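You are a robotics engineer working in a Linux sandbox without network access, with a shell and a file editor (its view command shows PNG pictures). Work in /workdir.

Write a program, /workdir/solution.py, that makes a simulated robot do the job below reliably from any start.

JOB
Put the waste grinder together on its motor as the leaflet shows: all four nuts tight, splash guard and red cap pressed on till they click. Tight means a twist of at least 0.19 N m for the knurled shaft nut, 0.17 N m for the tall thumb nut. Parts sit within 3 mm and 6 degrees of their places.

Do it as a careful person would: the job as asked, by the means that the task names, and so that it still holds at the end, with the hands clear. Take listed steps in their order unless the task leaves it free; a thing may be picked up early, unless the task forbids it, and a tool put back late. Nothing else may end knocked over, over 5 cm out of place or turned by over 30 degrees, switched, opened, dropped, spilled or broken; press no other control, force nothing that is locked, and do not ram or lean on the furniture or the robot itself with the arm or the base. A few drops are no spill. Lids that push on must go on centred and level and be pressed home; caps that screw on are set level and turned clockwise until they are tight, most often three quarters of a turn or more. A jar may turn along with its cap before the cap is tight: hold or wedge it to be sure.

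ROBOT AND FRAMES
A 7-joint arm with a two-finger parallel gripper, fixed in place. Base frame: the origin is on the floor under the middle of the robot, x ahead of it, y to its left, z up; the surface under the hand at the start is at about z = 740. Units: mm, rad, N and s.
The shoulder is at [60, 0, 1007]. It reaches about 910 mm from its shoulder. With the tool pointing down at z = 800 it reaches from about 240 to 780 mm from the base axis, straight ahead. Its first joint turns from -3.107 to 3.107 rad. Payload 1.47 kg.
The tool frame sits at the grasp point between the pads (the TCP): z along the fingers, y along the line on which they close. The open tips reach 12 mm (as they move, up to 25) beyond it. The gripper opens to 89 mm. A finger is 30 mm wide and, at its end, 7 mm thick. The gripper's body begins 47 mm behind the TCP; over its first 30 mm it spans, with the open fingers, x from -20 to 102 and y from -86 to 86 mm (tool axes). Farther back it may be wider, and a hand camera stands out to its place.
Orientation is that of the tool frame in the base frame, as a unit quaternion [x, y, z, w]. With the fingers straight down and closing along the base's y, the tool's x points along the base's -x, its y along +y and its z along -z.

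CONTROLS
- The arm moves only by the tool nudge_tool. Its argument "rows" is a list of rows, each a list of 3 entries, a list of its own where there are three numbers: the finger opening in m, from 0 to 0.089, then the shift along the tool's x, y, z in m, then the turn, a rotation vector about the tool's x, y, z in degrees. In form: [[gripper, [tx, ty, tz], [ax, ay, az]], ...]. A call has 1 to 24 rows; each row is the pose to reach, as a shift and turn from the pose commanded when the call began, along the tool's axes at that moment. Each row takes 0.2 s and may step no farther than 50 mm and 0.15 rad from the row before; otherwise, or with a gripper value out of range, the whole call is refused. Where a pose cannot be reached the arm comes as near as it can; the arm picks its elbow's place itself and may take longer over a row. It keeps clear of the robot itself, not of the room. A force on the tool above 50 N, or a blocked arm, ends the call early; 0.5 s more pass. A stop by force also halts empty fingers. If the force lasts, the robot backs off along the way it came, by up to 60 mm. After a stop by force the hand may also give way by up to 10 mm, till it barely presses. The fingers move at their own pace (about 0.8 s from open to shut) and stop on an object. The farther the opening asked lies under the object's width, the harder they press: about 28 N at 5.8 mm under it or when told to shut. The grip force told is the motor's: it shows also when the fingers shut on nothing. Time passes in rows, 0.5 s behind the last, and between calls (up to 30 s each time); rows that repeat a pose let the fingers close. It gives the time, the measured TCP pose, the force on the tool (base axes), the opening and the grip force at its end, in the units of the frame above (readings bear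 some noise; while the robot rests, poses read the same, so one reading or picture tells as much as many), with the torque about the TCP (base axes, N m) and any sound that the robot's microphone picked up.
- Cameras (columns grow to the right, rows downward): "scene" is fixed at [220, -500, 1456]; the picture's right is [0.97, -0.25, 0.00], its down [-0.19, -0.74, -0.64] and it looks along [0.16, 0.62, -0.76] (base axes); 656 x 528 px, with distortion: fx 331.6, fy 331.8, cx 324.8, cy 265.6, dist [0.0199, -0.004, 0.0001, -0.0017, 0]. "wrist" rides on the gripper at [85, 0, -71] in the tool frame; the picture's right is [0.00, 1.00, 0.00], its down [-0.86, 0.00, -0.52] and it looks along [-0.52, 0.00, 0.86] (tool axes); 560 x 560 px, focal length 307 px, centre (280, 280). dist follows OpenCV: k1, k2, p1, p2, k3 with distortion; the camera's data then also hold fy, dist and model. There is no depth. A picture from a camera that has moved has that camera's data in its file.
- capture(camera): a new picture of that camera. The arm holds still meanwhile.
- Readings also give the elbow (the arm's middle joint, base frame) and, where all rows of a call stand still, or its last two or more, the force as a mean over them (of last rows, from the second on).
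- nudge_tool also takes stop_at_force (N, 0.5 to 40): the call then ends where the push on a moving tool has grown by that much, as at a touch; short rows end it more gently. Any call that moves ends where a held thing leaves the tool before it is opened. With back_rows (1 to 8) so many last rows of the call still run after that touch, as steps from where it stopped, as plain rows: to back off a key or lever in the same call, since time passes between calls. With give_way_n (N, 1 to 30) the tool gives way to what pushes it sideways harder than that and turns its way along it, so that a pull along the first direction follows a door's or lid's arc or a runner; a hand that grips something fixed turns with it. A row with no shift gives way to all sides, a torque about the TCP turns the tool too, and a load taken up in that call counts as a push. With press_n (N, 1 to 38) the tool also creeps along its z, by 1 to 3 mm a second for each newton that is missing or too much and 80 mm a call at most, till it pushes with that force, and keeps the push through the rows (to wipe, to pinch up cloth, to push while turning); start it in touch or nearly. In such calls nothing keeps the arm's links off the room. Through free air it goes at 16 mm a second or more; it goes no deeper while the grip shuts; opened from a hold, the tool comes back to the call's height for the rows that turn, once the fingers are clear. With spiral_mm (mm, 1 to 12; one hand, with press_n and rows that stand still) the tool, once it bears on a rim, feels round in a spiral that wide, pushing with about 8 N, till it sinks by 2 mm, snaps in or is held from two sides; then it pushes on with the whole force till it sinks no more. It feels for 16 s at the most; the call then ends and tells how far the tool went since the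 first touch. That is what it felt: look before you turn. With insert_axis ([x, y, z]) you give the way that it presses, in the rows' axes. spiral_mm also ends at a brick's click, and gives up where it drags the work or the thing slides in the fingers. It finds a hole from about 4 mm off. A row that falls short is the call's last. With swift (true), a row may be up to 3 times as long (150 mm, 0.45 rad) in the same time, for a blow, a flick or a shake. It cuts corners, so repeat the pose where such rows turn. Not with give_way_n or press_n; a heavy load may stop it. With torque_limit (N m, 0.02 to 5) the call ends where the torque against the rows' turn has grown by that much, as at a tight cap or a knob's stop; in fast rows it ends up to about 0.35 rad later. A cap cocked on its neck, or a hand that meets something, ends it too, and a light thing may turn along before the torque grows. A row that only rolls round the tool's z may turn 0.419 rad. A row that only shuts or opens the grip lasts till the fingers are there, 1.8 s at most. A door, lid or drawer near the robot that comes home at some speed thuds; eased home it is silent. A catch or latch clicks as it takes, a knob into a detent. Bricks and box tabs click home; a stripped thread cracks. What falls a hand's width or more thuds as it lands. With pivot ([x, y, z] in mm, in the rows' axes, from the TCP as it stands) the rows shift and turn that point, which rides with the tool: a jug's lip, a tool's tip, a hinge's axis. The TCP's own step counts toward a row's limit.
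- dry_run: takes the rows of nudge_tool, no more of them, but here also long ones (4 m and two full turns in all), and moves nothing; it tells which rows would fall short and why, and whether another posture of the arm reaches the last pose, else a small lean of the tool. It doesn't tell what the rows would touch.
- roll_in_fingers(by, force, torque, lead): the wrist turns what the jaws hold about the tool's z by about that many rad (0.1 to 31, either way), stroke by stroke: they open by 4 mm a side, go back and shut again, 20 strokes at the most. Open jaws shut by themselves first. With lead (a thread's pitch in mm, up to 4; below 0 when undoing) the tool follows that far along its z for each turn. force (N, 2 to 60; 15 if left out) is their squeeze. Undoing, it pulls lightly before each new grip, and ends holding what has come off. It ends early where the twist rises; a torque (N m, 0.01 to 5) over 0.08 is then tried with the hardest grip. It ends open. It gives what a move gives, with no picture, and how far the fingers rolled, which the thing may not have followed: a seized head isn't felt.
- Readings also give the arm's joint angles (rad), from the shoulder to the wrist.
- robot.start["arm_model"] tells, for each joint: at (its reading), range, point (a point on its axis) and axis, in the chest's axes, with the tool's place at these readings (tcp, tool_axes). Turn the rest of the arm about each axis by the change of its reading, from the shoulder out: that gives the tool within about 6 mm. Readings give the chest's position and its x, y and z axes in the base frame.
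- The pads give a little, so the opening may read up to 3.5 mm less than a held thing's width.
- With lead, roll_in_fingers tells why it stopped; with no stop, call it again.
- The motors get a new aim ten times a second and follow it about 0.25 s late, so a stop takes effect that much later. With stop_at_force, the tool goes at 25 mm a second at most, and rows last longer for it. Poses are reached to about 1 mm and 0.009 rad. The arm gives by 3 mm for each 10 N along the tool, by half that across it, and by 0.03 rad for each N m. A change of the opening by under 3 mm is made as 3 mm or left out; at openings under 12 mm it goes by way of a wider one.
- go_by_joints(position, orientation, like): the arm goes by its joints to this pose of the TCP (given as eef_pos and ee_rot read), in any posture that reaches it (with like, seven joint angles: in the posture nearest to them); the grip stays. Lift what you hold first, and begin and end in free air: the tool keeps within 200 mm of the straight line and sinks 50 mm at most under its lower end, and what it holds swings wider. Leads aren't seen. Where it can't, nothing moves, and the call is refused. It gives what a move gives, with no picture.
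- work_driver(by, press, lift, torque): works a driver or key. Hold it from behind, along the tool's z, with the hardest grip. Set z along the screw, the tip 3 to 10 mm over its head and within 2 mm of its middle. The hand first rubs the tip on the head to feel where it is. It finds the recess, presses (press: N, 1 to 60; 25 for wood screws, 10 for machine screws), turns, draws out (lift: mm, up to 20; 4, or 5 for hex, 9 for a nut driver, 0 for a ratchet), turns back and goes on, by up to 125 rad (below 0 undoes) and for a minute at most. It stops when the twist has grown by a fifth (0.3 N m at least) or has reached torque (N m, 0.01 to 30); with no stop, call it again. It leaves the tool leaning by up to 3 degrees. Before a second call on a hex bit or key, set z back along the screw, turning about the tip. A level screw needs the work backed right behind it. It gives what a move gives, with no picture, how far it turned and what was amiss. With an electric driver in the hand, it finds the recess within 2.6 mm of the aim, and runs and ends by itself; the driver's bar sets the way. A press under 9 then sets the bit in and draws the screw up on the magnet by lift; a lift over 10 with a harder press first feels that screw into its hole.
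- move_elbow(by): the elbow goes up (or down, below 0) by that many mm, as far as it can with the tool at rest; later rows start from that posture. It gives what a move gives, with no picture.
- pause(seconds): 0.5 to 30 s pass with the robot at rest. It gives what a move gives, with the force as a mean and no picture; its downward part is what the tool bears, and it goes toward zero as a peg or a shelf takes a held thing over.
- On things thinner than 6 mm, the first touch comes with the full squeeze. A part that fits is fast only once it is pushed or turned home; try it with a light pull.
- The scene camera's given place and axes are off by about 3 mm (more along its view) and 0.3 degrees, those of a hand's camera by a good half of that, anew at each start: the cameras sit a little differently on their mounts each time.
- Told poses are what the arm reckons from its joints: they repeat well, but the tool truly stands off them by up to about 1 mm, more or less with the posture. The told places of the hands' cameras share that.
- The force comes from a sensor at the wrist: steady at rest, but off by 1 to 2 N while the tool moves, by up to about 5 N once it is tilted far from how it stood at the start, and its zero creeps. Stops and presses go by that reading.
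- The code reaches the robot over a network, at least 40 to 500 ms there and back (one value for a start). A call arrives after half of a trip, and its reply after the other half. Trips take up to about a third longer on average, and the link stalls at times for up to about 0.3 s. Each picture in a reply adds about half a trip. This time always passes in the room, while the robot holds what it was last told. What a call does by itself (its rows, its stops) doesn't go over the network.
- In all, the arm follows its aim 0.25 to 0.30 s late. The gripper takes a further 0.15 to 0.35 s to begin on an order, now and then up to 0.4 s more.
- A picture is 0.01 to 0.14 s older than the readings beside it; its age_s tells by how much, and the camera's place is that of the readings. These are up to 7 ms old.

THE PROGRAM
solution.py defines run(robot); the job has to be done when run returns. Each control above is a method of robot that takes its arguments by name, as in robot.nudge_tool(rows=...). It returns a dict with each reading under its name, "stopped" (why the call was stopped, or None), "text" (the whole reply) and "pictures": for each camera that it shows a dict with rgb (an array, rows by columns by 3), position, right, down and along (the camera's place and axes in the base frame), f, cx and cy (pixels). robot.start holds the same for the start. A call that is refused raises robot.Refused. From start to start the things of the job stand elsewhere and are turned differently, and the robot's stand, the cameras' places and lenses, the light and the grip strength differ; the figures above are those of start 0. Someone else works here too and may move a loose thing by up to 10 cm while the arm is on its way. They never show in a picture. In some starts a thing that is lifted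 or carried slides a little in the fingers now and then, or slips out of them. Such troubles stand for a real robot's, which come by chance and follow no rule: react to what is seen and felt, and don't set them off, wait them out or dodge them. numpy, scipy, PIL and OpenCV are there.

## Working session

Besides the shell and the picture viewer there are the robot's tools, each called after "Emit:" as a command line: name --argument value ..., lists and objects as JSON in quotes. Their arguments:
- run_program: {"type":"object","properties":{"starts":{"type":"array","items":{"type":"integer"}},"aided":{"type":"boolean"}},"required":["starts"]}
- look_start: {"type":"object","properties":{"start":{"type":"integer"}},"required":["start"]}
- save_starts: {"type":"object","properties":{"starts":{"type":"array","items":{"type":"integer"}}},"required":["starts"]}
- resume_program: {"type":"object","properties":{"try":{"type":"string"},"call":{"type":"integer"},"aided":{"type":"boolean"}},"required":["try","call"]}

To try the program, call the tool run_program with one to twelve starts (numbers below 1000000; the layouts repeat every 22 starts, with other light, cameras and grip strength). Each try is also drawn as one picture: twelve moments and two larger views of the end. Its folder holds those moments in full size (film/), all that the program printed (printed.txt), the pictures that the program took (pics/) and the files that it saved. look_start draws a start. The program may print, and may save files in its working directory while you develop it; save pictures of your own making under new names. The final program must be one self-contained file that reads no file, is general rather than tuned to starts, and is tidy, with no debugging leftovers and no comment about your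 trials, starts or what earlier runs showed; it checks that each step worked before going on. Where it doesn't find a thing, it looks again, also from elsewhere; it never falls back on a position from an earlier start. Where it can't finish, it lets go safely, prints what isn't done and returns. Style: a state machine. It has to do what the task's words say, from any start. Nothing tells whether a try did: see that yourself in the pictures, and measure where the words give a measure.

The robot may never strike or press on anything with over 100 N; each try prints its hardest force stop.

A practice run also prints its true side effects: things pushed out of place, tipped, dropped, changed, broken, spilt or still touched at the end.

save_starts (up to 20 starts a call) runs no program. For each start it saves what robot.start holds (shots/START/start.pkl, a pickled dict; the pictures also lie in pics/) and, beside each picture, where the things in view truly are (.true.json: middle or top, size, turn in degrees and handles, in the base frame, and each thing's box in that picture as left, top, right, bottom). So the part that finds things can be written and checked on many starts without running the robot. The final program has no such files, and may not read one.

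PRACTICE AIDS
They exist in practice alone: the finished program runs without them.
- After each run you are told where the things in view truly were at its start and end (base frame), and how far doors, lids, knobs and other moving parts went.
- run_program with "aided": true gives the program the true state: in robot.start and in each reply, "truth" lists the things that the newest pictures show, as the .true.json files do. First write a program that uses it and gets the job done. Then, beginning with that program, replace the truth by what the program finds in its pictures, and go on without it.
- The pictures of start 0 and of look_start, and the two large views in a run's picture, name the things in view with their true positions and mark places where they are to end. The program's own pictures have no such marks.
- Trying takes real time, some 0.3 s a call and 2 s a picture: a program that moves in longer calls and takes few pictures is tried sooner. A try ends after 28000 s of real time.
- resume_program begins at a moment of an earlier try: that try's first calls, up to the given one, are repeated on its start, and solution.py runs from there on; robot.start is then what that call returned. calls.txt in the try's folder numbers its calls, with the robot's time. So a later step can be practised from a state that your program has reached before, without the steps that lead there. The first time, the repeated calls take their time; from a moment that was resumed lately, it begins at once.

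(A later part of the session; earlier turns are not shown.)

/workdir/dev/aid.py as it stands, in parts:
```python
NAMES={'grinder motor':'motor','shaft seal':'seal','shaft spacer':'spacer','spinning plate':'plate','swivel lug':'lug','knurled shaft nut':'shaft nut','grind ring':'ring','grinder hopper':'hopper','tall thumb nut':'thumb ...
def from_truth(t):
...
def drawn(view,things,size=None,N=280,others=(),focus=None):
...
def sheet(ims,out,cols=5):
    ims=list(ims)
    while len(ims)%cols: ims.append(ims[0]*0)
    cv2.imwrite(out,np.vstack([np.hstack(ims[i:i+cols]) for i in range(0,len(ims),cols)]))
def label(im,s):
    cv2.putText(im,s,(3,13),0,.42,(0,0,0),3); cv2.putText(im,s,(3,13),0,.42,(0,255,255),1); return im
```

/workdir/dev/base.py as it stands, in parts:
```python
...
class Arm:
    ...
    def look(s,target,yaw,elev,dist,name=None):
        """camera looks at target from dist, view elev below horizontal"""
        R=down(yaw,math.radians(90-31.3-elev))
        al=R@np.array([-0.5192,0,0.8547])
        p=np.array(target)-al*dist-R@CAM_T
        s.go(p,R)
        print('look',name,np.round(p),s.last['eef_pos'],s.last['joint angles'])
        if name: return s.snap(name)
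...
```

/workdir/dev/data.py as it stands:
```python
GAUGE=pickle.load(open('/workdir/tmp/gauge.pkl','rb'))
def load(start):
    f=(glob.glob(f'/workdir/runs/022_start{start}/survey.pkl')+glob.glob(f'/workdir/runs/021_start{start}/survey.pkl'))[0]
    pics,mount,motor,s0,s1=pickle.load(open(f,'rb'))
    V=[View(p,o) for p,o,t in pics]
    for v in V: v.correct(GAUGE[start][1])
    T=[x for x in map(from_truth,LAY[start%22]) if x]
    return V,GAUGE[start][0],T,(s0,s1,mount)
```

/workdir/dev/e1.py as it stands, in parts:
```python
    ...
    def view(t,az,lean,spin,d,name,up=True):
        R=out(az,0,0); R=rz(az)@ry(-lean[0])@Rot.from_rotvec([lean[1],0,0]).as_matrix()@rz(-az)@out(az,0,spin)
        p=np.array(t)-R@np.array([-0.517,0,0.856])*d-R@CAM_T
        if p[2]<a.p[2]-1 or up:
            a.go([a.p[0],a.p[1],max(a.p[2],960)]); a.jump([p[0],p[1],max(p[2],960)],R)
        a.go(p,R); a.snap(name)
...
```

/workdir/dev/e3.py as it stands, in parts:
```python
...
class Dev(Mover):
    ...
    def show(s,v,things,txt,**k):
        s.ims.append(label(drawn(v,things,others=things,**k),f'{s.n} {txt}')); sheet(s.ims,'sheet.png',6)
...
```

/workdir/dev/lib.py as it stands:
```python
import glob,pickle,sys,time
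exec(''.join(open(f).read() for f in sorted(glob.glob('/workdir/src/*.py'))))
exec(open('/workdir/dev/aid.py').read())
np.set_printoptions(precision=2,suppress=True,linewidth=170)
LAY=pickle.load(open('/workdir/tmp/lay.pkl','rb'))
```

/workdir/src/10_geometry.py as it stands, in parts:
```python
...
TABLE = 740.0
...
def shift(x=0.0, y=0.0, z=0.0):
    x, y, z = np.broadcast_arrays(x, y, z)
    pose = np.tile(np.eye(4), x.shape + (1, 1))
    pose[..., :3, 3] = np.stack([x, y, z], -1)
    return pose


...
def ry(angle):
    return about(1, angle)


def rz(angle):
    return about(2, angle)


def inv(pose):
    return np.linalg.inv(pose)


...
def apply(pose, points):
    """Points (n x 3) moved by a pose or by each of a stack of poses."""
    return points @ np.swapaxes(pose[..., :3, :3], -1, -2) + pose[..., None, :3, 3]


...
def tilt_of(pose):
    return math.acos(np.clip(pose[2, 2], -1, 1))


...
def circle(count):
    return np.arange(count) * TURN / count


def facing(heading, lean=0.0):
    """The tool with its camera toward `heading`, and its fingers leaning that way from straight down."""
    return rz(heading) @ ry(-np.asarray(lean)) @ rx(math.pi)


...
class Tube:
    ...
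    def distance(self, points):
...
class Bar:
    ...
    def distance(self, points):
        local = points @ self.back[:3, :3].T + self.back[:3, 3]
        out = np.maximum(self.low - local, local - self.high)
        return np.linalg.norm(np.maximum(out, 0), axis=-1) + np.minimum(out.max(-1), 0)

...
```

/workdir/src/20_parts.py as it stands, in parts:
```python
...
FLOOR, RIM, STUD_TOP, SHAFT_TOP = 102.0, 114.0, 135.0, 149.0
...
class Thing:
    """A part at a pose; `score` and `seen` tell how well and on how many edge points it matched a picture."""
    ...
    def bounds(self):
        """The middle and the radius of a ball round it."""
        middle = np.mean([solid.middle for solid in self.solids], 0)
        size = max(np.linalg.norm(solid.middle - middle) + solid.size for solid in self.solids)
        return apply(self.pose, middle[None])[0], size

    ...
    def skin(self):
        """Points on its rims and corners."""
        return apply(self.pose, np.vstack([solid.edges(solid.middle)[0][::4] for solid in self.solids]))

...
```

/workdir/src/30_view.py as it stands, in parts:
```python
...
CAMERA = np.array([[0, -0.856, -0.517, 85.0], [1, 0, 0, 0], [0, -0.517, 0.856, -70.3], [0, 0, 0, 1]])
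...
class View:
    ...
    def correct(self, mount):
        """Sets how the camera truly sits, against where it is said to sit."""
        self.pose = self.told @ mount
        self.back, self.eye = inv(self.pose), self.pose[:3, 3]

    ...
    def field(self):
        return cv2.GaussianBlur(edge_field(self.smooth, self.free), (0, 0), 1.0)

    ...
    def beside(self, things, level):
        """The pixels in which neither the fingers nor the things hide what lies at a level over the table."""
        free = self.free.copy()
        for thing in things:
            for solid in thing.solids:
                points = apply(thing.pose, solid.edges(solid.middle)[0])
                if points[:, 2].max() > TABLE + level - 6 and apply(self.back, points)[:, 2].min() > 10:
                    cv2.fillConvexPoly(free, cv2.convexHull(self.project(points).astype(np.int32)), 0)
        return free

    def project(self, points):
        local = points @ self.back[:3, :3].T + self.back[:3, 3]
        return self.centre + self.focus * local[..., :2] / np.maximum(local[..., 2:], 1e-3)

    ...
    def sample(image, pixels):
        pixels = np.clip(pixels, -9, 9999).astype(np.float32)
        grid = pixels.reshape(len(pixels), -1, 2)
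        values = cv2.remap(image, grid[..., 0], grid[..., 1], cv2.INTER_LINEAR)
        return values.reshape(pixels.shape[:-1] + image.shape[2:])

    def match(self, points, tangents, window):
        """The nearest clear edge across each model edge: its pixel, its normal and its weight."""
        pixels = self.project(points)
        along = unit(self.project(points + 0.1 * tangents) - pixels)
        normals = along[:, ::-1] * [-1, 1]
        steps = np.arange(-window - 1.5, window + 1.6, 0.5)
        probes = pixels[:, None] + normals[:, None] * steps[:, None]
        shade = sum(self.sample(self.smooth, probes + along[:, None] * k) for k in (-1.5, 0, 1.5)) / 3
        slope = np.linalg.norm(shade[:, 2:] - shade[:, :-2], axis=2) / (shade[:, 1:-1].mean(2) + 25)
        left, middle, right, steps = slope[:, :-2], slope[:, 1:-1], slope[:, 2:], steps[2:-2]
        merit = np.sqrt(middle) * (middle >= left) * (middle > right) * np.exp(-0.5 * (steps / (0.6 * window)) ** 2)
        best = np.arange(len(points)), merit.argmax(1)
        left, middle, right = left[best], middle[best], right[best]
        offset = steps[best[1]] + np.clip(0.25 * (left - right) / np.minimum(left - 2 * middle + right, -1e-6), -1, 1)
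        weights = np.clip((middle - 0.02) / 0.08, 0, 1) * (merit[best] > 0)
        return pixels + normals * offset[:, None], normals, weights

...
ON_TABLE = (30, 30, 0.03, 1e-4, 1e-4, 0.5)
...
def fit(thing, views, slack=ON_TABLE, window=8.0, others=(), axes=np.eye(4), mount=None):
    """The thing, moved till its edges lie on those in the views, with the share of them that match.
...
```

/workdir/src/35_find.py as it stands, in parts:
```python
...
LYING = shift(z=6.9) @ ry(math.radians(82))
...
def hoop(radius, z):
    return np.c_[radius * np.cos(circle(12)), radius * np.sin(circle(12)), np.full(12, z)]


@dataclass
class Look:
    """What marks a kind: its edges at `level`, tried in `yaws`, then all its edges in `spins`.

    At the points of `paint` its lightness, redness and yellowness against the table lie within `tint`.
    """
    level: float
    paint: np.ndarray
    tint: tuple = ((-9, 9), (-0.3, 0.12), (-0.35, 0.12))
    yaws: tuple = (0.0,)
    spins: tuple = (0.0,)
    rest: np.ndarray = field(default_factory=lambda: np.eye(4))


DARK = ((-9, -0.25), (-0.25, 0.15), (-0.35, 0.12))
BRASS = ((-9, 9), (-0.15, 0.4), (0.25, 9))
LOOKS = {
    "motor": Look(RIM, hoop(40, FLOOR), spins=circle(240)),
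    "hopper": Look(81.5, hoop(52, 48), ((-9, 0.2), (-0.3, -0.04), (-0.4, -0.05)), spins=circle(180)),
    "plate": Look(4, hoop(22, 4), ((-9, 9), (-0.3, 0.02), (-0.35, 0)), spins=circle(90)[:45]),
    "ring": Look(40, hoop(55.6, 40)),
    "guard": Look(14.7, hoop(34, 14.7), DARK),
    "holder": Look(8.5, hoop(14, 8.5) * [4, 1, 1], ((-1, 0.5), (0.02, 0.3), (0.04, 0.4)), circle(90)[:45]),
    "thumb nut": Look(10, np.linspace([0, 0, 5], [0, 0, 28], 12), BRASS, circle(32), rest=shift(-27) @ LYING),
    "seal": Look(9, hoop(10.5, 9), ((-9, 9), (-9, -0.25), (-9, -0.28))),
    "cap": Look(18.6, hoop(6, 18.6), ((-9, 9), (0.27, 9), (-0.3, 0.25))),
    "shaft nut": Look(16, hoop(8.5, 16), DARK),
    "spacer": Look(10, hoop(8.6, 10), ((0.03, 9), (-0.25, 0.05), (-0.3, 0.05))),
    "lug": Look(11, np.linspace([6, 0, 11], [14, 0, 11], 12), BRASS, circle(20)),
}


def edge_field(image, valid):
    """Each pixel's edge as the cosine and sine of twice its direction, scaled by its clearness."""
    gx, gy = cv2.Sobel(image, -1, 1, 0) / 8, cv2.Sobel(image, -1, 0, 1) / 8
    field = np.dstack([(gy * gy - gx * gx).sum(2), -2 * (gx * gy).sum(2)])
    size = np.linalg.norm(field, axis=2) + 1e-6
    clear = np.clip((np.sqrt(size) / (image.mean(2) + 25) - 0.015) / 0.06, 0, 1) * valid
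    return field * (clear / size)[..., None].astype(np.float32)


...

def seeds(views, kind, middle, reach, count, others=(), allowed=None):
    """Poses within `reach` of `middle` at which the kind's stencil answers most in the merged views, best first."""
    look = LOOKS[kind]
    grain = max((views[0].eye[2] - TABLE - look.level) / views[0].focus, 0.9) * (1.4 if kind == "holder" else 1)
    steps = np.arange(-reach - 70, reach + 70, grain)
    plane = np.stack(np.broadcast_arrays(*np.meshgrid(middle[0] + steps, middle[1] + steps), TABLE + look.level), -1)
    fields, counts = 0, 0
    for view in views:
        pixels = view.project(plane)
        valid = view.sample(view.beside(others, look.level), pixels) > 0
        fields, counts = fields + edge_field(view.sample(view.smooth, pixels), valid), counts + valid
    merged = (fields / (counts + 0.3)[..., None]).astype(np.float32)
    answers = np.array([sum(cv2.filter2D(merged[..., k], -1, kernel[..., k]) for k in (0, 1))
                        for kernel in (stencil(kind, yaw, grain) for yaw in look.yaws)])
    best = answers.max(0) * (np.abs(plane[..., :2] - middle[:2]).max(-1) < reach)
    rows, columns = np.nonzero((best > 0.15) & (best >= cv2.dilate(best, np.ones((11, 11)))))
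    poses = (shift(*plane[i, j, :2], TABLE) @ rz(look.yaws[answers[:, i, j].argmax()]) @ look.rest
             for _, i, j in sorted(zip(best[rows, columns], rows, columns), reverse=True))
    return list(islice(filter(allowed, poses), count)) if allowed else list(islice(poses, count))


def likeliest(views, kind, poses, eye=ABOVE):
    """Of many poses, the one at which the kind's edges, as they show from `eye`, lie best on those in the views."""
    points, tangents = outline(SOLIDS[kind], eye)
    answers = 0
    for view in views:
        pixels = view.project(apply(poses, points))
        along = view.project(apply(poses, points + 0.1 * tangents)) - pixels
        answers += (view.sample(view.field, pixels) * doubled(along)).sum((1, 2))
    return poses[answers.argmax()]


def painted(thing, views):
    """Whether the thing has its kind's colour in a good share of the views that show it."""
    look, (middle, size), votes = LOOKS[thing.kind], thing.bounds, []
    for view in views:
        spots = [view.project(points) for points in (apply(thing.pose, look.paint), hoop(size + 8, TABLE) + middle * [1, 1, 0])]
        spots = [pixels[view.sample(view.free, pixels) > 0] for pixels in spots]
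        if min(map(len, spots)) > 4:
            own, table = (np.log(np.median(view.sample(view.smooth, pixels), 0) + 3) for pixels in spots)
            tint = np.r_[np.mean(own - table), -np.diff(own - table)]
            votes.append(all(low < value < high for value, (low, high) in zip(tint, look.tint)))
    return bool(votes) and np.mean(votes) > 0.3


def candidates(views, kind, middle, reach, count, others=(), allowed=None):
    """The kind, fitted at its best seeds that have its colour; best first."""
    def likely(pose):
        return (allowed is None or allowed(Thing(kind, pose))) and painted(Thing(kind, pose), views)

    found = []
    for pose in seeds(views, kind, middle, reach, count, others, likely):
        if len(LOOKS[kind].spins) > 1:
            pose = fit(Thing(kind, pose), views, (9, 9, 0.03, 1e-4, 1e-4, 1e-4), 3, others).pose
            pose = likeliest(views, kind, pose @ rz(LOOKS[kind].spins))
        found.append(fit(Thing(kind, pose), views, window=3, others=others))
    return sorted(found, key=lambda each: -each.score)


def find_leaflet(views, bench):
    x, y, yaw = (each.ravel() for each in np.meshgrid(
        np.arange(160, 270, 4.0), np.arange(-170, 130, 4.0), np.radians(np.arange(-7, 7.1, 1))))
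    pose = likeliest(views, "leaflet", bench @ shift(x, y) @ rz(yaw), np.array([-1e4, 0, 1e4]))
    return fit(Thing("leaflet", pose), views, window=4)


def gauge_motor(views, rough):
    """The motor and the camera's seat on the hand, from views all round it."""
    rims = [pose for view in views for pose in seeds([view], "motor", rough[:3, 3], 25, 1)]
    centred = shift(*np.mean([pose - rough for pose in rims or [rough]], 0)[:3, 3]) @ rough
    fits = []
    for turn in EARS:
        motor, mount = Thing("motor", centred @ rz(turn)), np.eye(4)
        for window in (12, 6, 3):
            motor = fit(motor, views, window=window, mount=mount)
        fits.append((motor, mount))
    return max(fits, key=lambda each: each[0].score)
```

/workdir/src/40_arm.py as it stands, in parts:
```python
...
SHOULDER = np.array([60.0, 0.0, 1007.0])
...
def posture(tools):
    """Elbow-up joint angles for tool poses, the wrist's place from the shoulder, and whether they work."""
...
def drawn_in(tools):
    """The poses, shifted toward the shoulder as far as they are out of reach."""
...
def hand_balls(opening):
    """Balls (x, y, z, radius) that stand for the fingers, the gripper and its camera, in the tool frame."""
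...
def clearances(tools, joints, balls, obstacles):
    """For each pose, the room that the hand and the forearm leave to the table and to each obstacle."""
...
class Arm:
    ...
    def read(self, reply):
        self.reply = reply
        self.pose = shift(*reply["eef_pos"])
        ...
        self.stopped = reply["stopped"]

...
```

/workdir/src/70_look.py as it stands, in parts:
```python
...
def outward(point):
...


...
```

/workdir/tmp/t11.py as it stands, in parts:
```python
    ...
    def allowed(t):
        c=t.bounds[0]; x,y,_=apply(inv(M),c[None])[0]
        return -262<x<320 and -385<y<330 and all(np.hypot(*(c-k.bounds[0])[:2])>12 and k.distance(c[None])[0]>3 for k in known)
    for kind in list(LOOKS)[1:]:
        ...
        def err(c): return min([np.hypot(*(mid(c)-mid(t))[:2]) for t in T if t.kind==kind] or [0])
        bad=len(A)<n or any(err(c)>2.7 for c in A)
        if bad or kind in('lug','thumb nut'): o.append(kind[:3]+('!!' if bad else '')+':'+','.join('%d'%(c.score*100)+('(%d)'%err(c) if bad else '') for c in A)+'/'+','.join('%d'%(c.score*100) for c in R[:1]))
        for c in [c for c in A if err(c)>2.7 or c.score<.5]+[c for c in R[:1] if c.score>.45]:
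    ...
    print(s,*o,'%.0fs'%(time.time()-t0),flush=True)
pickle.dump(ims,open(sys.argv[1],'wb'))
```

View /workdir/tmp/a.png

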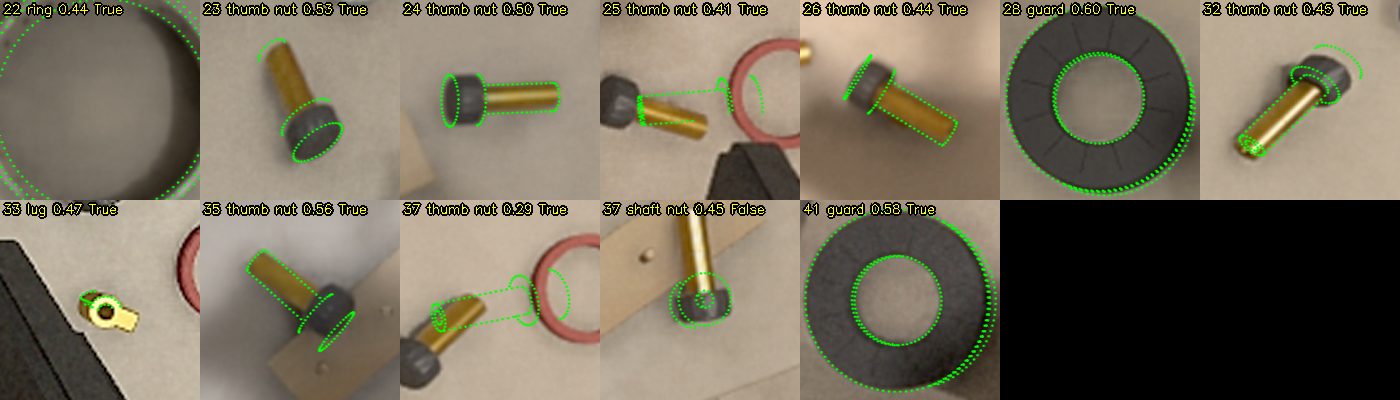

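```bash
cd /workdir && cat > tmp/t12.py <<'E'
exec(open('/workdir/dev/lib.py').read()); exec(open('/workdir/dev/data.py').read())
ims=[]
for s in range(22,43):
    V,M,T,x=load(s)
    for t in LAY[s%22]:
        if 'thumb' in t['name'] and (abs(t['tilt']-82)>1 or t['centre'][2]>751 or s in(25,32) ) or ('tilt' in t and 'thumb' not in t['name'] and t['name'] in NAMES):
            c=np.array(t['centre']); print(s,t['name'],t['tilt'],c[2],apply(inv(M),c[None])[0].round())
            if s in (25,32) and apply(inv(M),c[None])[0][1]>-250: continue
            W=sorted([v for v in V[6:] if v.sample(v.free,v.project(c[None]))[0]],key=lambda v:np.linalg.norm(v.eye-c))[:3]
            for v in W+W[:3-len(W)]:
                u=v.project(c).astype(int); im=cv2.getRectSubPix(v.rgb,(90,90),tuple(map(float,u)))[...,::-1]
                ims.append(label(cv2.resize(im,(240,240),interpolation=cv2.INTER_CUBIC),'%d %d'%(s,t['tilt'])))
sheet(ims,'tmp/a.png',6)
E
python tmp/t12.py
```

```text
22 shaft seal 0 744.0 [-198.  216.    4.]
22 shaft spacer 0 745.0 [-218. -256.    5.]
22 spinning plate 0 748.0 [ -45. -319.    8.]
22 swivel lug 0 746.0 [-123.  112.    6.]
22 swivel lug 0 746.0 [ -71. -193.    6.]
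22 grind ring 0 760.0 [ 178. -300.   20.]
22 grinder hopper 0 781.0 [ 68. 204.  41.]
22 knurled shaft nut 0 748.0 [ 139. -123.    8.]
22 splash guard 0 748.0 [-97. 225.   8.]
22 inlet cap 0 749.0 [-144. -120.    9.]
22 grinder motor 0 814.0 [14.  0. 74.]
22 nut holder 0 751.0 [-166. -225.   11.]
23 shaft seal 0 744.0 [-215.  -87.    4.]
23 shaft spacer 0 745.0 [159.  33.   5.]
23 spinning plate 0 748.0 [ -27. -188.    8.]
23 swivel lug 0 746.0 [-230. -135.    6.]
23 swivel lug 0 746.0 [-208.  -13.    6.]
23 grind ring 0 760.0 [ 137. -296.   20.]
23 grinder hopper 0 781.0 [ 14. 211.  41.]
23 knurled shaft nut 0 748.0 [-130.  -51.    8.]
23 splash guard 0 748.0 [-159.  259.    8.]
23 inlet cap 0 749.0 [-118.   75.    9.]
23 nut holder 0 751.0 [-165. -224.   11.]
23 grinder motor 0 814.0 [14.  1. 74.]
24 shaft seal 0 744.0 [-173.  -45.    4.]
24 shaft spacer 0 745.0 [-159. -101.    5.]
24 spinning plate 0 748.0 [ -41. -270.    8.]
24 swivel lug 0 746.0 [-205. -104.    6.]
24 swivel lug 0 746.0 [-106.  -93.    6.]
24 grind ring 0 760.0 [ 110. -299.   20.]
24 grinder hopper 0 781.0 [ 54. 216.  41.]
24 knurled shaft nut 0 748.0 [ 126. -107.    8.]
24 splash guard 0 748.0 [-152.  211.    8.]
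24 inlet cap 0 749.0 [-133.  113.    9.]
24 grinder motor 0 814.0 [14.  0. 74.]
24 nut holder 0 751.0 [-165. -225.   11.]
25 shaft seal 0 744.0 [-183.   34.    4.]
25 shaft spacer 0 745.0 [-172.  130.    5.]
25 spinning plate 0 748.0 [ -50. -206.    8.]
25 swivel lug 0 746.0 [-202.  230.    6.]
25 swivel lug 0 746.0 [-124.   50.    6.]
25 grind ring 0 760.0 [ 114. -229.   20.]
25 grinder hopper 0 781.0 [ 85. 246.  41.]
25 knurled shaft nut 0 748.0 [ 127. -117.    8.]
25 tall thumb nut 82 750.0 [-166.  -82.   10.]
25 tall thumb nut 82 750.0 [-152. -355.   10.]
25 tall thumb nut 80 750.0 [-234. -351.   10.]
25 splash guard 0 748.0 [-113.  254.    8.]
25 inlet cap 0 749.0 [-131. -131.    9.]
25 grinder motor 0 814.0 [14.  0. 74.]
25 nut holder 0 751.0 [-166. -224.   11.]
26 shaft seal 0 744.0 [-207.  170.    4.]
26 shaft spacer 0 745.0 [-156. -101.    5.]
26 spinning plate 0 748.0 [ -24. -183.    8.]
26 swivel lug 0 746.0 [-121.  -39.    6.]
26 swivel lug 0 746.0 [-116.  140.    6.]
26 grind ring 0 760.0 [ 114. -286.   20.]
26 grinder hopper 0 781.0 [103. 213.  41.]
26 knurled shaft nut 0 748.0 [-227. -198.    8.]
26 tall thumb nut 109 760.0 [-119.  -33.   20.]
26 splash guard 0 748.0 [-95. 237.   8.]
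26 inlet cap 0 749.0 [139. -57.   9.]
26 grinder motor 0 814.0 [14.  1. 74.]
26 nut holder 0 751.0 [-166. -224.   11.]
27 shaft seal 0 744.0 [-137.  -24.    4.]
27 shaft spacer 0 745.0 [-212.  157.    5.]
27 spinning plate 0 748.0 [   7. -204.    8.]
27 swivel lug 0 746.0 [-100. -246.    6.]
27 swivel lug 0 746.0 [-146.   97.    6.]
27 grind ring 0 760.0 [ 149. -315.   20.]
27 grinder hopper 0 781.0 [ 61. 209.  41.]
27 knurled shaft nut 0 748.0 [  26. -337.    8.]
27 splash guard 0 748.0 [-124.  207.    8.]
27 inlet cap 0 749.0 [-100.   93.    9.]
27 nut holder 0 751.0 [-165. -225.   11.]
27 grinder motor 0 814.0 [15. -0. 74.]
28 shaft seal 0 744.0 [ -34. -134.    4.]
28 shaft spacer 0 745.0 [162.  19.   5.]
28 spinning plate 0 748.0 [ -64. -251.    8.]
28 swivel lug 0 746.0 [-183.  -46.    6.]
28 swivel lug 0 746.0 [-168. -327.    6.]
28 grind ring 0 760.0 [ 116. -277.   20.]
28 grinder hopper 0 781.0 [ 70. 211.  41.]
28 knurled shaft nut 0 748.0 [-198.   13.    8.]
28 splash guard 0 748.0 [-116.  258.    8.]
28 inlet cap 0 749.0 [-181.   93.    9.]
28 grinder motor 0 814.0 [14. -0. 74.]
28 nut holder 0 751.0 [-163. -225.   11.]
29 shaft seal 0 744.0 [-114.  132.    4.]
29 shaft spacer 0 745.0 [-230.  197.    5.]
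29 spinning plate 0 748.0 [ -18. -311.    8.]
29 swivel lug 0 746.0 [-114. -279.    6.]
29 swivel lug 0 746.0 [  13. -213.    6.]
29 grind ring 0 760.0 [ 119. -191.   20.]
29 grinder hopper 0 781.0 [ 59. 237.  41.]
29 knurled shaft nut 0 748.0 [-168.  -77.    8.]
29 splash guard 0 748.0 [-139.  241.    8.]
29 inlet cap 0 749.0 [123. -32.   9.]
29 grinder motor 0 814.0 [14. -0. 74.]
29 nut holder 0 751.0 [-164. -226.   11.]
30 shaft seal 0 744.0 [-202.  169.    4.]
30 shaft spacer 0 745.0 [-30. 238.   5.]
30 spinning plate 0 748.0 [ -31. -285.    8.]
30 swivel lug 0 746.0 [-41. 170.   6.]
30 swivel lug 0 746.0 [-134.  -97.    6.]
30 grind ring 0 760.0 [ 107. -196.   20.]
30 grinder hopper 0 781.0 [ 92. 232.  41.]
30 knurled shaft nut 0 748.0 [-96.  75.   8.]
30 splash guard 0 748.0 [-143.  272.    8.]
30 inlet cap 0 749.0 [-166.  109.    9.]
30 grinder motor 0 814.0 [14.  0. 74.]
30 nut holder 0 751.0 [-165. -225.   11.]
31 shaft seal 0 744.0 [-114.  -90.    4.]
31 shaft spacer 0 745.0 [183.  27.   5.]
31 spinning plate 0 748.0 [ -30. -235.    8.]
31 swivel lug 0 746.0 [-185.  119.    6.]
31 swivel lug 0 746.0 [-171.  -41.    6.]
31 grind ring 0 760.0 [ 136. -309.   20.]
31 grinder hopper 0 781.0 [ 85. 217.  41.]
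31 knurled shaft nut 0 748.0 [156. -30.   8.]
31 splash guard 0 748.0 [-79. 214.   8.]
31 inlet cap 0 749.0 [-106.   62.    9.]
31 grinder motor 0 814.0 [14.  0. 74.]
31 nut holder 0 751.0 [-165. -225.   11.]
32 shaft seal 0 744.0 [-167.  190.    4.]
32 shaft spacer 0 745.0 [-107.  106.    5.]
32 spinning plate 0 748.0 [ -49. -196.    8.]
32 swivel lug 0 746.0 [-146.   59.    6.]
32 swivel lug 0 746.0 [-42. 163.   6.]
32 grind ring 0 760.0 [  91. -173.   20.]
32 grinder hopper 0 781.0 [ 86. 211.  41.]
32 knurled shaft nut 0 748.0 [-106.  -91.    8.]
32 tall thumb nut 82 750.0 [ -82. -336.   10.]
32 tall thumb nut 82 750.0 [-197. -122.   10.]
32 tall thumb nut 82 751.0 [-136.  -37.   11.]
32 splash guard 0 748.0 [-178.  303.    8.]
32 inlet cap 0 749.0 [140. -26.   9.]
32 nut holder 0 751.0 [-165. -225.   11.]
32 grinder motor 0 814.0 [14.  0. 74.]
33 shaft seal 0 744.0 [-158.  -18.    4.]
33 shaft spacer 0 745.0 [ -16. -128.    5.]
33 spinning plate 0 748.0 [ -67. -231.    8.]
33 swivel lug 0 746.0 [-227.  130.    6.]
33 swivel lug 0 746.0 [-185. -360.    6.]
33 grind ring 0 760.0 [ 113. -219.   20.]
33 grinder hopper 0 781.0 [ 77. 216.  41.]
33 knurled shaft nut 0 748.0 [-114.   83.    8.]
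33 splash guard 0 748.0 [-165.  259.    8.]
33 inlet cap 0 749.0 [-192.   78.    9.]
33 grinder motor 0 814.0 [14. -1. 74.]
33 nut holder 0 751.0 [-166. -225.   11.]
34 shaft seal 0 744.0 [-189.  113.    4.]
34 shaft spacer 0 745.0 [-176.  -94.    5.]
34 spinning plate 0 748.0 [ -59. -195.    8.]
34 swivel lug 0 746.0 [-111.  152.    6.]
34 swivel lug 0 746.0 [-105. -340.    6.]
34 grind ring 0 760.0 [  90. -189.   20.]
34 grinder hopper 0 781.0 [ 76. 213.  41.]
34 knurled shaft nut 0 748.0 [-217.   11.    8.]
34 splash guard 0 748.0 [-197.  246.    8.]
34 inlet cap 0 749.0 [-57. 174.   9.]
34 nut holder 0 751.0 [-165. -225.   11.]
34 grinder motor 0 814.0 [15. -0. 74.]
35 shaft seal 0 744.0 [-105.  -99.    4.]
35 shaft spacer 0 745.0 [-152.  -66.    5.]
35 spinning plate 0 748.0 [ -45. -210.    8.]
35 swivel lug 0 746.0 [-131.   54.    6.]
35 swivel lug 0 746.0 [-129.  -14.    6.]
35 grind ring 0 760.0 [ 109. -219.   20.]
35 grinder hopper 0 781.0 [ 74. 212.  41.]
35 knurled shaft nut 0 748.0 [-103. -319.    8.]
35 tall thumb nut 71 755.0 [-150. -197.   15.]
35 splash guard 0 748.0 [-139.  174.    8.]
35 inlet cap 0 749.0 [-183.   29.    9.]
35 nut holder 0 751.0 [-181. -230.   11.]
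35 grinder motor 0 814.0 [14. -0. 74.]
36 shaft seal 0 744.0 [-208.  169.    4.]
36 shaft spacer 0 745.0 [-176.   -2.    5.]
36 spinning plate 0 748.0 [ -42. -214.    8.]
36 swivel lug 0 746.0 [-170. -366.    6.]
36 swivel lug 0 746.0 [-122.   83.    6.]
36 grind ring 0 760.0 [  98. -198.   20.]
36 grinder hopper 0 781.0 [ 93. 235.  41.]
36 knurled shaft nut 0 748.0 [-99.  26.   8.]
36 splash guard 0 748.0 [-97. 172.   8.]
36 inlet cap 0 749.0 [-200.  301.    9.]
36 grinder motor 0 814.0 [15. -1. 74.]
36 nut holder 0 751.0 [-165. -225.   11.]
37 shaft seal 0 744.0 [-147.   51.    4.]
37 shaft spacer 0 745.0 [-223. -324.    5.]
37 spinning plate 0 748.0 [ -38. -286.    8.]
37 swivel lug 0 746.0 [-107.  -54.    6.]
37 swivel lug 0 746.0 [-118.    2.    6.]
37 grind ring 0 760.0 [ 118. -187.   20.]
37 grinder hopper 0 781.0 [ 83. 206.  41.]
37 knurled shaft nut 0 748.0 [-219.   28.    8.]
37 tall thumb nut 96 755.0 [-179. -218.   15.]
37 splash guard 0 748.0 [-163.  212.    8.]
37 inlet cap 0 749.0 [-164.  311.    9.]
37 grinder motor 0 814.0 [15.  0. 74.]
38 shaft seal 0 744.0 [-115.  -27.    4.]
38 shaft spacer 0 745.0 [  16. -138.    5.]
38 spinning plate 0 748.0 [ -37. -268.    8.]
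38 swivel lug 0 746.0 [-187.  -17.    6.]
38 swivel lug 0 746.0 [-66. 189.   6.]
38 grind ring 0 760.0 [ 122. -174.   20.]
38 grinder hopper 0 781.0 [119. 211.  41.]
38 knurled shaft nut 0 748.0 [-151. -126.    8.]
38 splash guard 0 748.0 [-135.  272.    8.]
38 inlet cap 0 749.0 [-22. 127.   9.]
38 grinder motor 0 814.0 [15.  0. 74.]
38 nut holder 0 751.0 [-166. -224.   11.]
39 shaft seal 0 744.0 [-146.  132.    4.]
39 shaft spacer 0 745.0 [-216. -157.    5.]
39 spinning plate 0 748.0 [ -45. -209.    8.]
39 swivel lug 0 746.0 [-155.   67.    6.]
39 swivel lug 0 746.0 [-55. 140.   6.]
39 grind ring 0 760.0 [ 101. -240.   20.]
39 grinder hopper 0 781.0 [ 77. 209.  41.]
39 knurled shaft nut 0 748.0 [-168.  -90.    8.]
39 splash guard 0 748.0 [-127.  259.    8.]
39 inlet cap 0 749.0 [-143.  -17.    9.]
39 grinder motor 0 814.0 [15.  1. 74.]
40 shaft seal 0 744.0 [-206.  180.    4.]
40 shaft spacer 0 745.0 [-181.  308.    5.]
40 spinning plate 0 748.0 [  -7. -168.    8.]
40 swivel lug 0 746.0 [127.  20.   6.]
40 swivel lug 0 746.0 [-180.   22.    6.]
40 grind ring 0 760.0 [ -50. -316.   20.]
40 grinder hopper 0 781.0 [ 75. 241.  41.]
40 knurled shaft nut 0 748.0 [  62. -294.    8.]
40 splash guard 0 748.0 [-106.  213.    8.]
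40 inlet cap 0 749.0 [152. -71.   9.]
40 grinder motor 0 814.0 [13. -0. 74.]
40 nut holder 0 751.0 [-166. -225.   11.]
41 shaft seal 0 744.0 [-100.   65.    4.]
41 shaft spacer 0 745.0 [-167.  -35.    5.]
41 spinning plate 0 748.0 [ -46. -209.    8.]
41 swivel lug 0 746.0 [-165.   97.    6.]
41 swivel lug 0 746.0 [-147.   41.    6.]
41 grind ring 0 760.0 [ 126. -204.   20.]
41 grinder hopper 0 781.0 [ 46. 200.  41.]
41 knurled shaft nut 0 748.0 [-144. -116.    8.]
41 splash guard 0 748.0 [-206.  273.    8.]
41 inlet cap 0 749.0 [-105.  223.    9.]
41 nut holder 0 751.0 [-166. -224.   11.]
41 grinder motor 0 814.0 [14.  0. 74.]
42 shaft seal 0 744.0 [-159.  155.    4.]
42 shaft spacer 0 745.0 [-207.  -91.    5.]
42 spinning plate 0 748.0 [ -72. -295.    8.]
42 swivel lug 0 746.0 [-101.   57.    6.]
42 swivel lug 0 746.0 [-106.   -6.    6.]
42 grind ring 0 760.0 [ 104. -273.   20.]
42 grinder hopper 0 781.0 [ 60. 210.  41.]
42 knurled shaft nut 0 748.0 [-92. 185.   8.]
42 splash guard 0 748.0 [-132.  288.    8.]
42 inlet cap 0 749.0 [-108.  -90.    9.]
42 nut holder 0 751.0 [-164. -226.   11.]
42 grinder motor 0 814.0 [15. -0. 74.]
```

View /workdir/tmp/a.png

```text
read_image /workdir/tmp/a.png failed: ret.returncode=1, ret.stderr=b'convert: the picture is 1440x27600 pixels; each side may be at most 4096\n'
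```

```bash
cd /workdir && python - <<'E'
p='/workdir/src/35_find.py'; s=open(p).read()
a=s.index('@dataclass\nclass Look'); b=s.index('def edge_field')
s=s[:a]+'''@dataclass
class Look:
    """What marks a kind: its edges at `level`, tried in `yaws`, then all its edges in `spins`.

    Each of its `paints` pairs points on it with limits for their lightness, redness and yellowness against the table.
    """
    level: float
    paints: list
    yaws: tuple = (0.0,)
    spins: tuple = (0.0,)
    rest: np.ndarray = field(default_factory=lambda: np.eye(4))


STEEL = (-9, 9), (-0.3, 0.03), (-0.35, 0.03)
SLATE = (-9, 0.2), (-0.3, -0.04), (-0.4, -0.05)
BLACK = (-9, -0.25), (-0.25, 0.15), (-0.35, 0.12)
WHITE = (0.03, 9), (-0.25, 0.05), (-0.3, 0.05)
BRASS = (-9, 9), (-0.2, 0.4), (0.15, 9)
WOOD = (-1, 0.5), (0.02, 0.3), (0.04, 0.4)
BLUE = (-9, 9), (-9, -0.25), (-9, -0.28)
RED = (-9, 9), (0.27, 9), (-0.3, 0.25)
LOOKS = {
    "motor": Look(RIM, [], spins=circle(240)),
    "hopper": Look(81.5, [(hoop(52, 48), SLATE)], spins=circle(180)),
    "plate": Look(4, [(hoop(22, 4), STEEL)], spins=circle(90)[:45]),
    "ring": Look(40, []),
    "guard": Look(14.7, [(hoop(34, 14.7), BLACK)]),
    "holder": Look(8.5, [(hoop(14, 8.5) * [4, 1, 1], WOOD)], circle(90)[:45]),
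    "thumb nut": Look(11, [(np.linspace([0, 0, 4], [0, 0, 28], 12), BRASS), (hoop(5, 47), BLACK)],
                      circle(32), rest=shift(-27) @ LYING),
    "seal": Look(9, [(hoop(10.5, 9), BLUE)]),
    "cap": Look(18.6, [(hoop(6, 18.6), RED)]),
    "shaft nut": Look(16, [(hoop(8.5, 16), BLACK)]),
    "spacer": Look(10, [(hoop(8.6, 10), WHITE)]),
    "lug": Look(11, [(np.vstack([hoop(6, 11), np.linspace([7, 0, 11], [14, 0, 11], 6)]), BRASS)], circle(20)),
}


'''+s[b:]
a=s.index('def painted'); b=s.index('def find_leaflet')
s=s[:a]+'''def painted(thing, views):
    """Whether the thing has its kind's colours in a good share of the views that show it."""
    middle, size = thing.bounds
    around = hoop(size + 8, TABLE) + middle * [1, 1, 0]
    for points, limits in LOOKS[thing.kind].paints:
        pairs = [(view.colour(apply(thing.pose, points)), view.colour(around)) for view in views]
        ratios = [own - table for own, table in pairs if own is not None and table is not None]
        low, high = np.transpose(limits)
        votes = [np.all((low < tint) & (tint < high)) for tint in (np.r_[r.mean(), -np.diff(r)] for r in ratios)]
        if not votes or np.mean(votes) < 0.3:
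            return False
    return True


def fit_lying(thing, views, others=()):
    """A thumb nut that lies flat, or with one end on something where that matches clearly better."""
    middle = (thing.pose @ shift(z=27))[:2, 3]
    axes, fits = rz(math.atan2(thing.pose[1, 2], thing.pose[0, 2])), []
    for tilt in np.radians([82, 70, 96, 110]):
        guess = Thing(thing.kind, shift(*middle) @ axes @ ry(tilt) @ shift(z=-27))
        guess.pose = shift(z=TABLE - guess.skin[:, 2].min()) @ guess.pose
        fits.append(fit(guess, views, (20, 20, 1, 1e-4, 0.1, 0.3) if fits else ON_TABLE, 5, others, axes))
    best = max(fits, key=lambda each: each.score)
    return best if best.score > fits[0].score + 0.06 and abs(tilt_of(best.pose) - tilt_of(LYING)) > 0.1 else fits[0]


def candidates(views, kind, middle, reach, count, others=(), allowed=lambda thing: True):
    """The kind, fitted at its best seeds that have its colours; best first."""
    def likely(pose):
        return allowed(Thing(kind, pose)) and painted(Thing(kind, pose), views)

    found = []
    for pose in islice(filter(likely, seeds(views, kind, middle, reach, others)), count):
        if len(LOOKS[kind].spins) > 1:
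            pose = fit(Thing(kind, pose), views, (9, 9, 0.03, 1e-4, 1e-4, 1e-4), 3, others).pose
            pose = likeliest(views, kind, pose @ rz(LOOKS[kind].spins))
        thing = Thing(kind, pose)
        found.append(fit_lying(thing, views, others) if thing.lying else fit(thing, views, window=3, others=others))
    return sorted(found, key=lambda each: -each.score)


'''+s[b:]
s=s.replace('def seeds(views, kind, middle, reach, count, others=(), allowed=None):','def seeds(views, kind, middle, reach, others=()):')
a=s.index('    poses = (shift(*plane[i, j, :2]'); b=s.index('def likeliest')
s=s[:a]+'''    for _, i, j in sorted(zip(best[rows, columns], rows, columns), reverse=True)[:300]:
        yield shift(*plane[i, j, :2], TABLE) @ rz(look.yaws[answers[:, i, j].argmax()]) @ look.rest


'''+s[b:]
s=s.replace('seeds([view], "motor", rough[:3, 3], 25, 1)','islice(seeds([view], "motor", rough[:3, 3], 25), 1)')
open(p,'w').write(s)
p='/workdir/src/30_view.py'; s=open(p).read()
s=s.replace('TABLE + level - 6 and','TABLE + min(level - 2, 12) and')
s=s.replace('''    def match(self, points''','''    def colour(self, points):
        """The logarithm of the middling colour at the points, or None if few of them show."""
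        pixels = self.project(points)
        pixels = pixels[self.sample(self.free, pixels) > 0]
        return np.log(np.median(self.sample(self.smooth, pixels), 0) + 3) if len(pixels) > 4 else None

    def match(self, points''')
open(p,'w').write(s)
p='/workdir/tmp/t11.py'; s=open(p).read()
s=s.replace("and k.distance(c[None])[0]>3 for k in known","and (k.distance(c[None])[0]>0 or k.kind=='thumb nut') for k in known").replace("np.hypot(*(c-k.bounds[0])[:2])>12","(k.kind!=t.kind or np.hypot(*(c-k.bounds[0])[:2])>14)")
s=s.replace("+('(%d)'%err(c) if bad else '')","+('(%d)'%err(c) if bad else '')+('t%d'%math.degrees(tilt_of(c.pose)) if c.lying and abs(tilt_of(c.pose)-1.43)>.02 else '')")
s=s.replace("if bad or kind in('lug','thumb nut'):","if bad or kind in('lug','thumb nut') or R and R[0].score>.36:")
s=s.replace("pickle.dump(ims","    pickle.dump(known,open(f'tmp/world{s}.pkl','wb'))\npickle.dump(ims")
open(p,'w').write(s)
E
export OMP_NUM_THREADS=1 OPENBLAS_NUM_THREADS=1; python tmp/t11.py tmp/i1 $(seq 22 32) > tmp/o1 & python tmp/t11.py tmp/i2 $(seq 33 42) > tmp/o2; wait; cat tmp/o1 tmp/o2; python -c "
exec(open('/workdir/dev/lib.py').read())
sheet((pickle.load(open('tmp/i1','rb'))+pickle.load(open('tmp/i2','rb')))[:21],'tmp/a.png',7)"
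```

```text
22 thu:62,59,55/37 lug:60,57/ 22s
23 thu!!:66(1),53(2),53(3)/ sha:70/49 spa:64/43 lug:70,63/ 20s
24 thu:54,52,50/20 sha:62/39 spa:68/38 lug:58,58/ 22s
25 thu!!:61(1),55(3),26(296)/22 sha:71/48 lug!!:71(1)/ 20s
26 thu:60,57,53t109/ sha:64/46 lug!!:58(0),47(73)/40 21s
27 thu:76,70,62/ sha:77/44 spa:84/40 lug:76,74/ 20s
28 gua!!:60(2)/18 thu:75,64,62/33 lug:70,64/ 20s
29 thu:67,62,62/30 sha:81/44 spa:81/37 lug:71,70/ 22s
30 thu:76,66,66/32 sha:84/47 lug:79,72/ 20s
31 thu:64,62,58/38 sha:58/43 lug:57,56/ 20s
32 thu!!:69(1),66(4)t76,63(2)/33 sha:70/44 lug:70,68/ 19s
33 thu:77,70,68/38 sha:79/54 lug!!:75(0),47(10)/ 21s
34 thu:70,70,66/34 sha:81/46 lug:77,70/48 21s
35 thu:73t72,66,60/29 sha:68/42 lug:61,58/ 22s
36 thu:66,64,59/33 sha:75/43 spa:76/37 lug:68,67/ 20s
37 thu:75t96,59,49/38 sha:73/37 spa:75/39 lug:73,67/ 21s
38 thu:75,67,63/43 sha:79/42 lug:75,72/ 22s
39 thu:71,60,59/40 sha:75/44 spa:81/40 lug:75,72/ 22s
40 thu:73,71,68/25 sha:86/50 lug:77,73/ 20s
41 gua!!:57(3)/23 thu:61,54,52/24 sha:70/51 lug:71,64/ 19s
42 pla:62/36 thu:66,62,58/27 sha:64/44 spa:76/41 lug:70,70/ 20s
```

View /workdir/tmp/a.png

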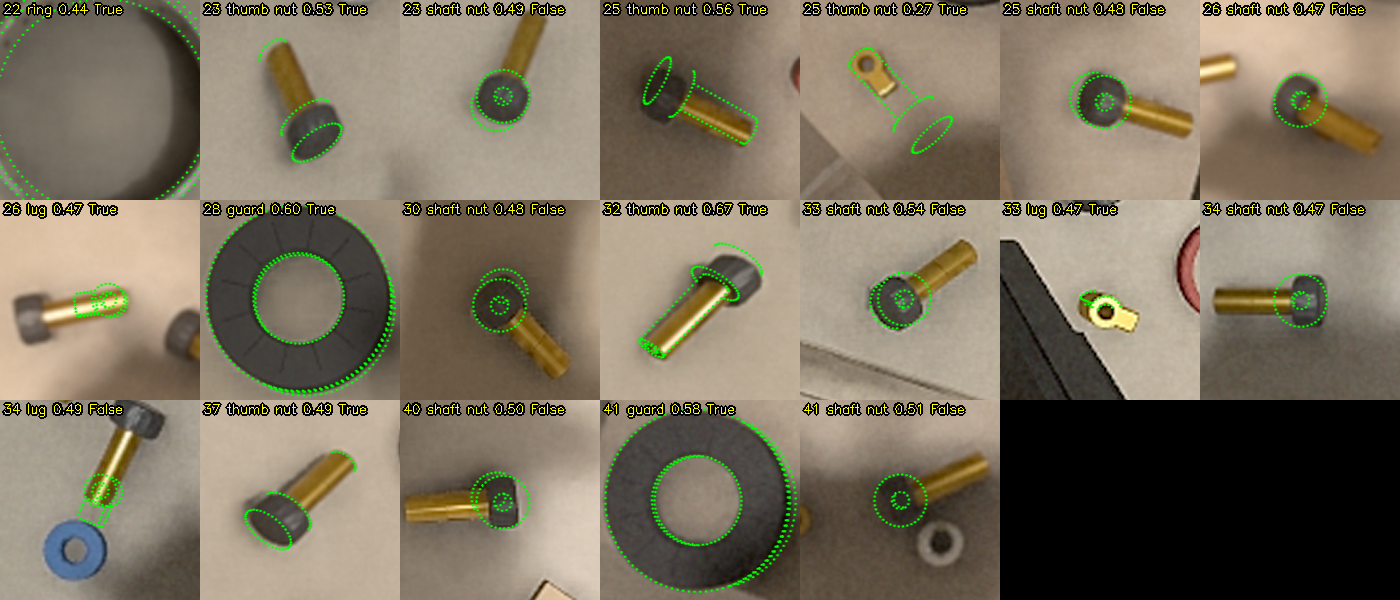

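```bash
cd /workdir && cat > tmp/t13.py <<'E'
exec(open('/workdir/dev/lib.py').read()); exec(open('/workdir/dev/data.py').read())
V,M,T,x=load(25); V=V[6:]
c=(M@shift(-234,-351,10))[:3,3]; ims=[]
W=[v for v in V if v.sample(v.free,v.project(c[None]))[0]]
for p in islice(seeds(V,'thumb nut',c,30),4):
    t=Thing('thumb nut',p); f=fit_lying(t,V); print(p[:3,3],painted(t,V),f.score,tilt_of(f.pose))
    ims+=[drawn(v,[t,f],size=45,N=240) for v in W[:2]]
sheet(ims,'tmp/a.png',4); print(len(W))
E
python tmp/t13.py
```

```text
[ 243.64 -212.9   746.9 ] False 0.26759369110296727 1.4311697507314662
[ 299.92 -205.93  746.9 ] False 0.41887936000422593 1.6855262056746807
[ 274.43 -179.13  746.9 ] False 0.6667998678943882 1.431169991587076
[ 305.38 -173.33  746.9 ] False 0.11669823095847602 1.4311701649624602Traceback (most recent call last):
  File "/workdir/tmp/t13.py", line 8, in <module>
    sheet(ims,'tmp/a.png',4); print(len(W))
    ~~~~~^^^^^^^^^^^^^^^^^^^
  File "<string>", line 26, in sheet
    return _nx.concatenate(arrs, 0, dtype=dtype, casting=casting)
           ~~~~~~~~~~~~~~~^^^^^^^^^^^^^^^^^^^^^^^^^^^^^^^^^^^^^^^
ValueError: need at least one array to concatenate
```

View /workdir/tmp/a.png

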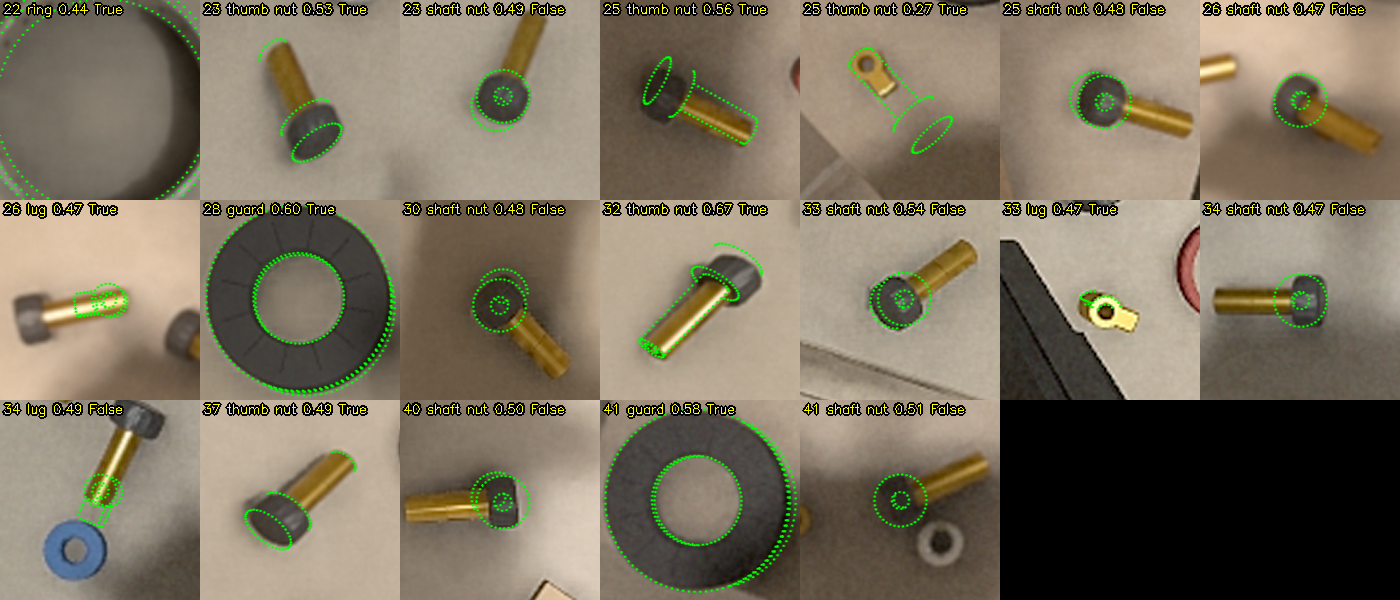

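```bash
cd /workdir && cat > tmp/t14.py <<'E'
exec(open('/workdir/dev/lib.py').read()); exec(open('/workdir/dev/data.py').read())
V,M,T,x=load(25); v=V[-1]
X,Y=np.meshgrid(np.arange(-245,280,15.),np.arange(-380,325,15.)); P=np.c_[X.ravel(),Y.ravel(),np.full(X.size,10)]
P=P[(np.hypot(P[:,0],P[:,1])>85)&((P[:,0]<185)|(P[:,1]<-200))]
C=[(x,y) for x in(-220,-160,-80,0,80,150) for y in(-360,-300,-220,-140,-60,20,100,160,220)]
cov=[];ok=[]
for L in range(22):
    B=[from_truth(t) for t in LAY[L] if t['name']=='grinder motor'][0].pose; W=apply(B,P); row=[];o=[]
    for x,y in C:
        point=(B@shift(x,y))[:3,3]
        eye=shift(*SHOULDER[:2],TABLE+390)@rz(outward(point))@shift(max(np.hypot(*(point-SHOULDER)[:2]),380))
        tool=eye@facing(0,.54); tool=drawn_in(shift(*(eye-tool@CAMERA)[:3,3])@tool)
        j,_,g=posture(tool); r=clearances(tool,j,hand_balls(89),[Thing('room',B)]).min()
        v.told=tool@CAMERA; v.correct(np.eye(4))
        m=cv2.erode(v.beside([Thing('motor',B),Thing('hopper',B@shift(75,215))],10),np.ones((15,15),np.uint8))
        row.append((v.sample(m,v.project(W))>0)&g&(r>15)); o.append(g and r>15)
    cov.append(row); ok.append(o)
cov=np.array(cov).transpose(1,0,2).reshape(len(C),-1).astype(int); ok=np.array(ok)
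keep=np.tile(np.hypot(P[:,0]-75,P[:,1]-215)>85,22); cov=cov[:,keep]
val=np.array([0,10,13,14,14.3]+[14.3]*20)
def sc(S): return val[cov[S].sum(0)].mean()
for n in(8,9,10):
    S=[]
    while len(S)<n: S.append(max(range(len(C)),key=lambda i:sc(S+[i])))
    for _ in range(3):
        for k in range(n): S[k]=max(range(len(C)),key=lambda i:sc(S[:k]+S[k+1:]+[i]))
    c=cov[S].sum(0); print(n,[C[i] for i in S],'0:%.4f 1:%.4f'%((c==0).mean(),(c==1).mean()),ok[:,S].sum(0))
    print(np.unique(np.tile(P[:,:2],(22,1))[keep][c==0]//45*45,axis=0).tolist())
E
python tmp/t14.py
```

```text
8 [(-80, -60), (-160, 20), (0, -220), (-80, 220), (-80, -300), (0, 160), (-80, -360), (-160, 160)] 0:0.0006 1:0.0042 [22 22 22 22 22 22 22 22]
[[-270.0, -405.0], [-270.0, 225.0], [-270.0, 270.0], [90.0, 270.0]]
9 [(0, -60), (-160, 20), (0, -220), (-80, 220), (-80, -300), (0, 220), (-80, -360), (-160, 220), (-220, -140)] 0:0.0000 1:0.0019 [22 22 22 22 22 22 22 22 22]
[]
10 [(0, -60), (-160, 20), (0, -220), (-160, 220), (-80, -300), (0, 160), (-80, -360), (-160, 160), (-220, -220), (0, 220)] 0:0.0000 1:0.0011 [22 22 22 22 22 22 22 22 22 22]
[]
```

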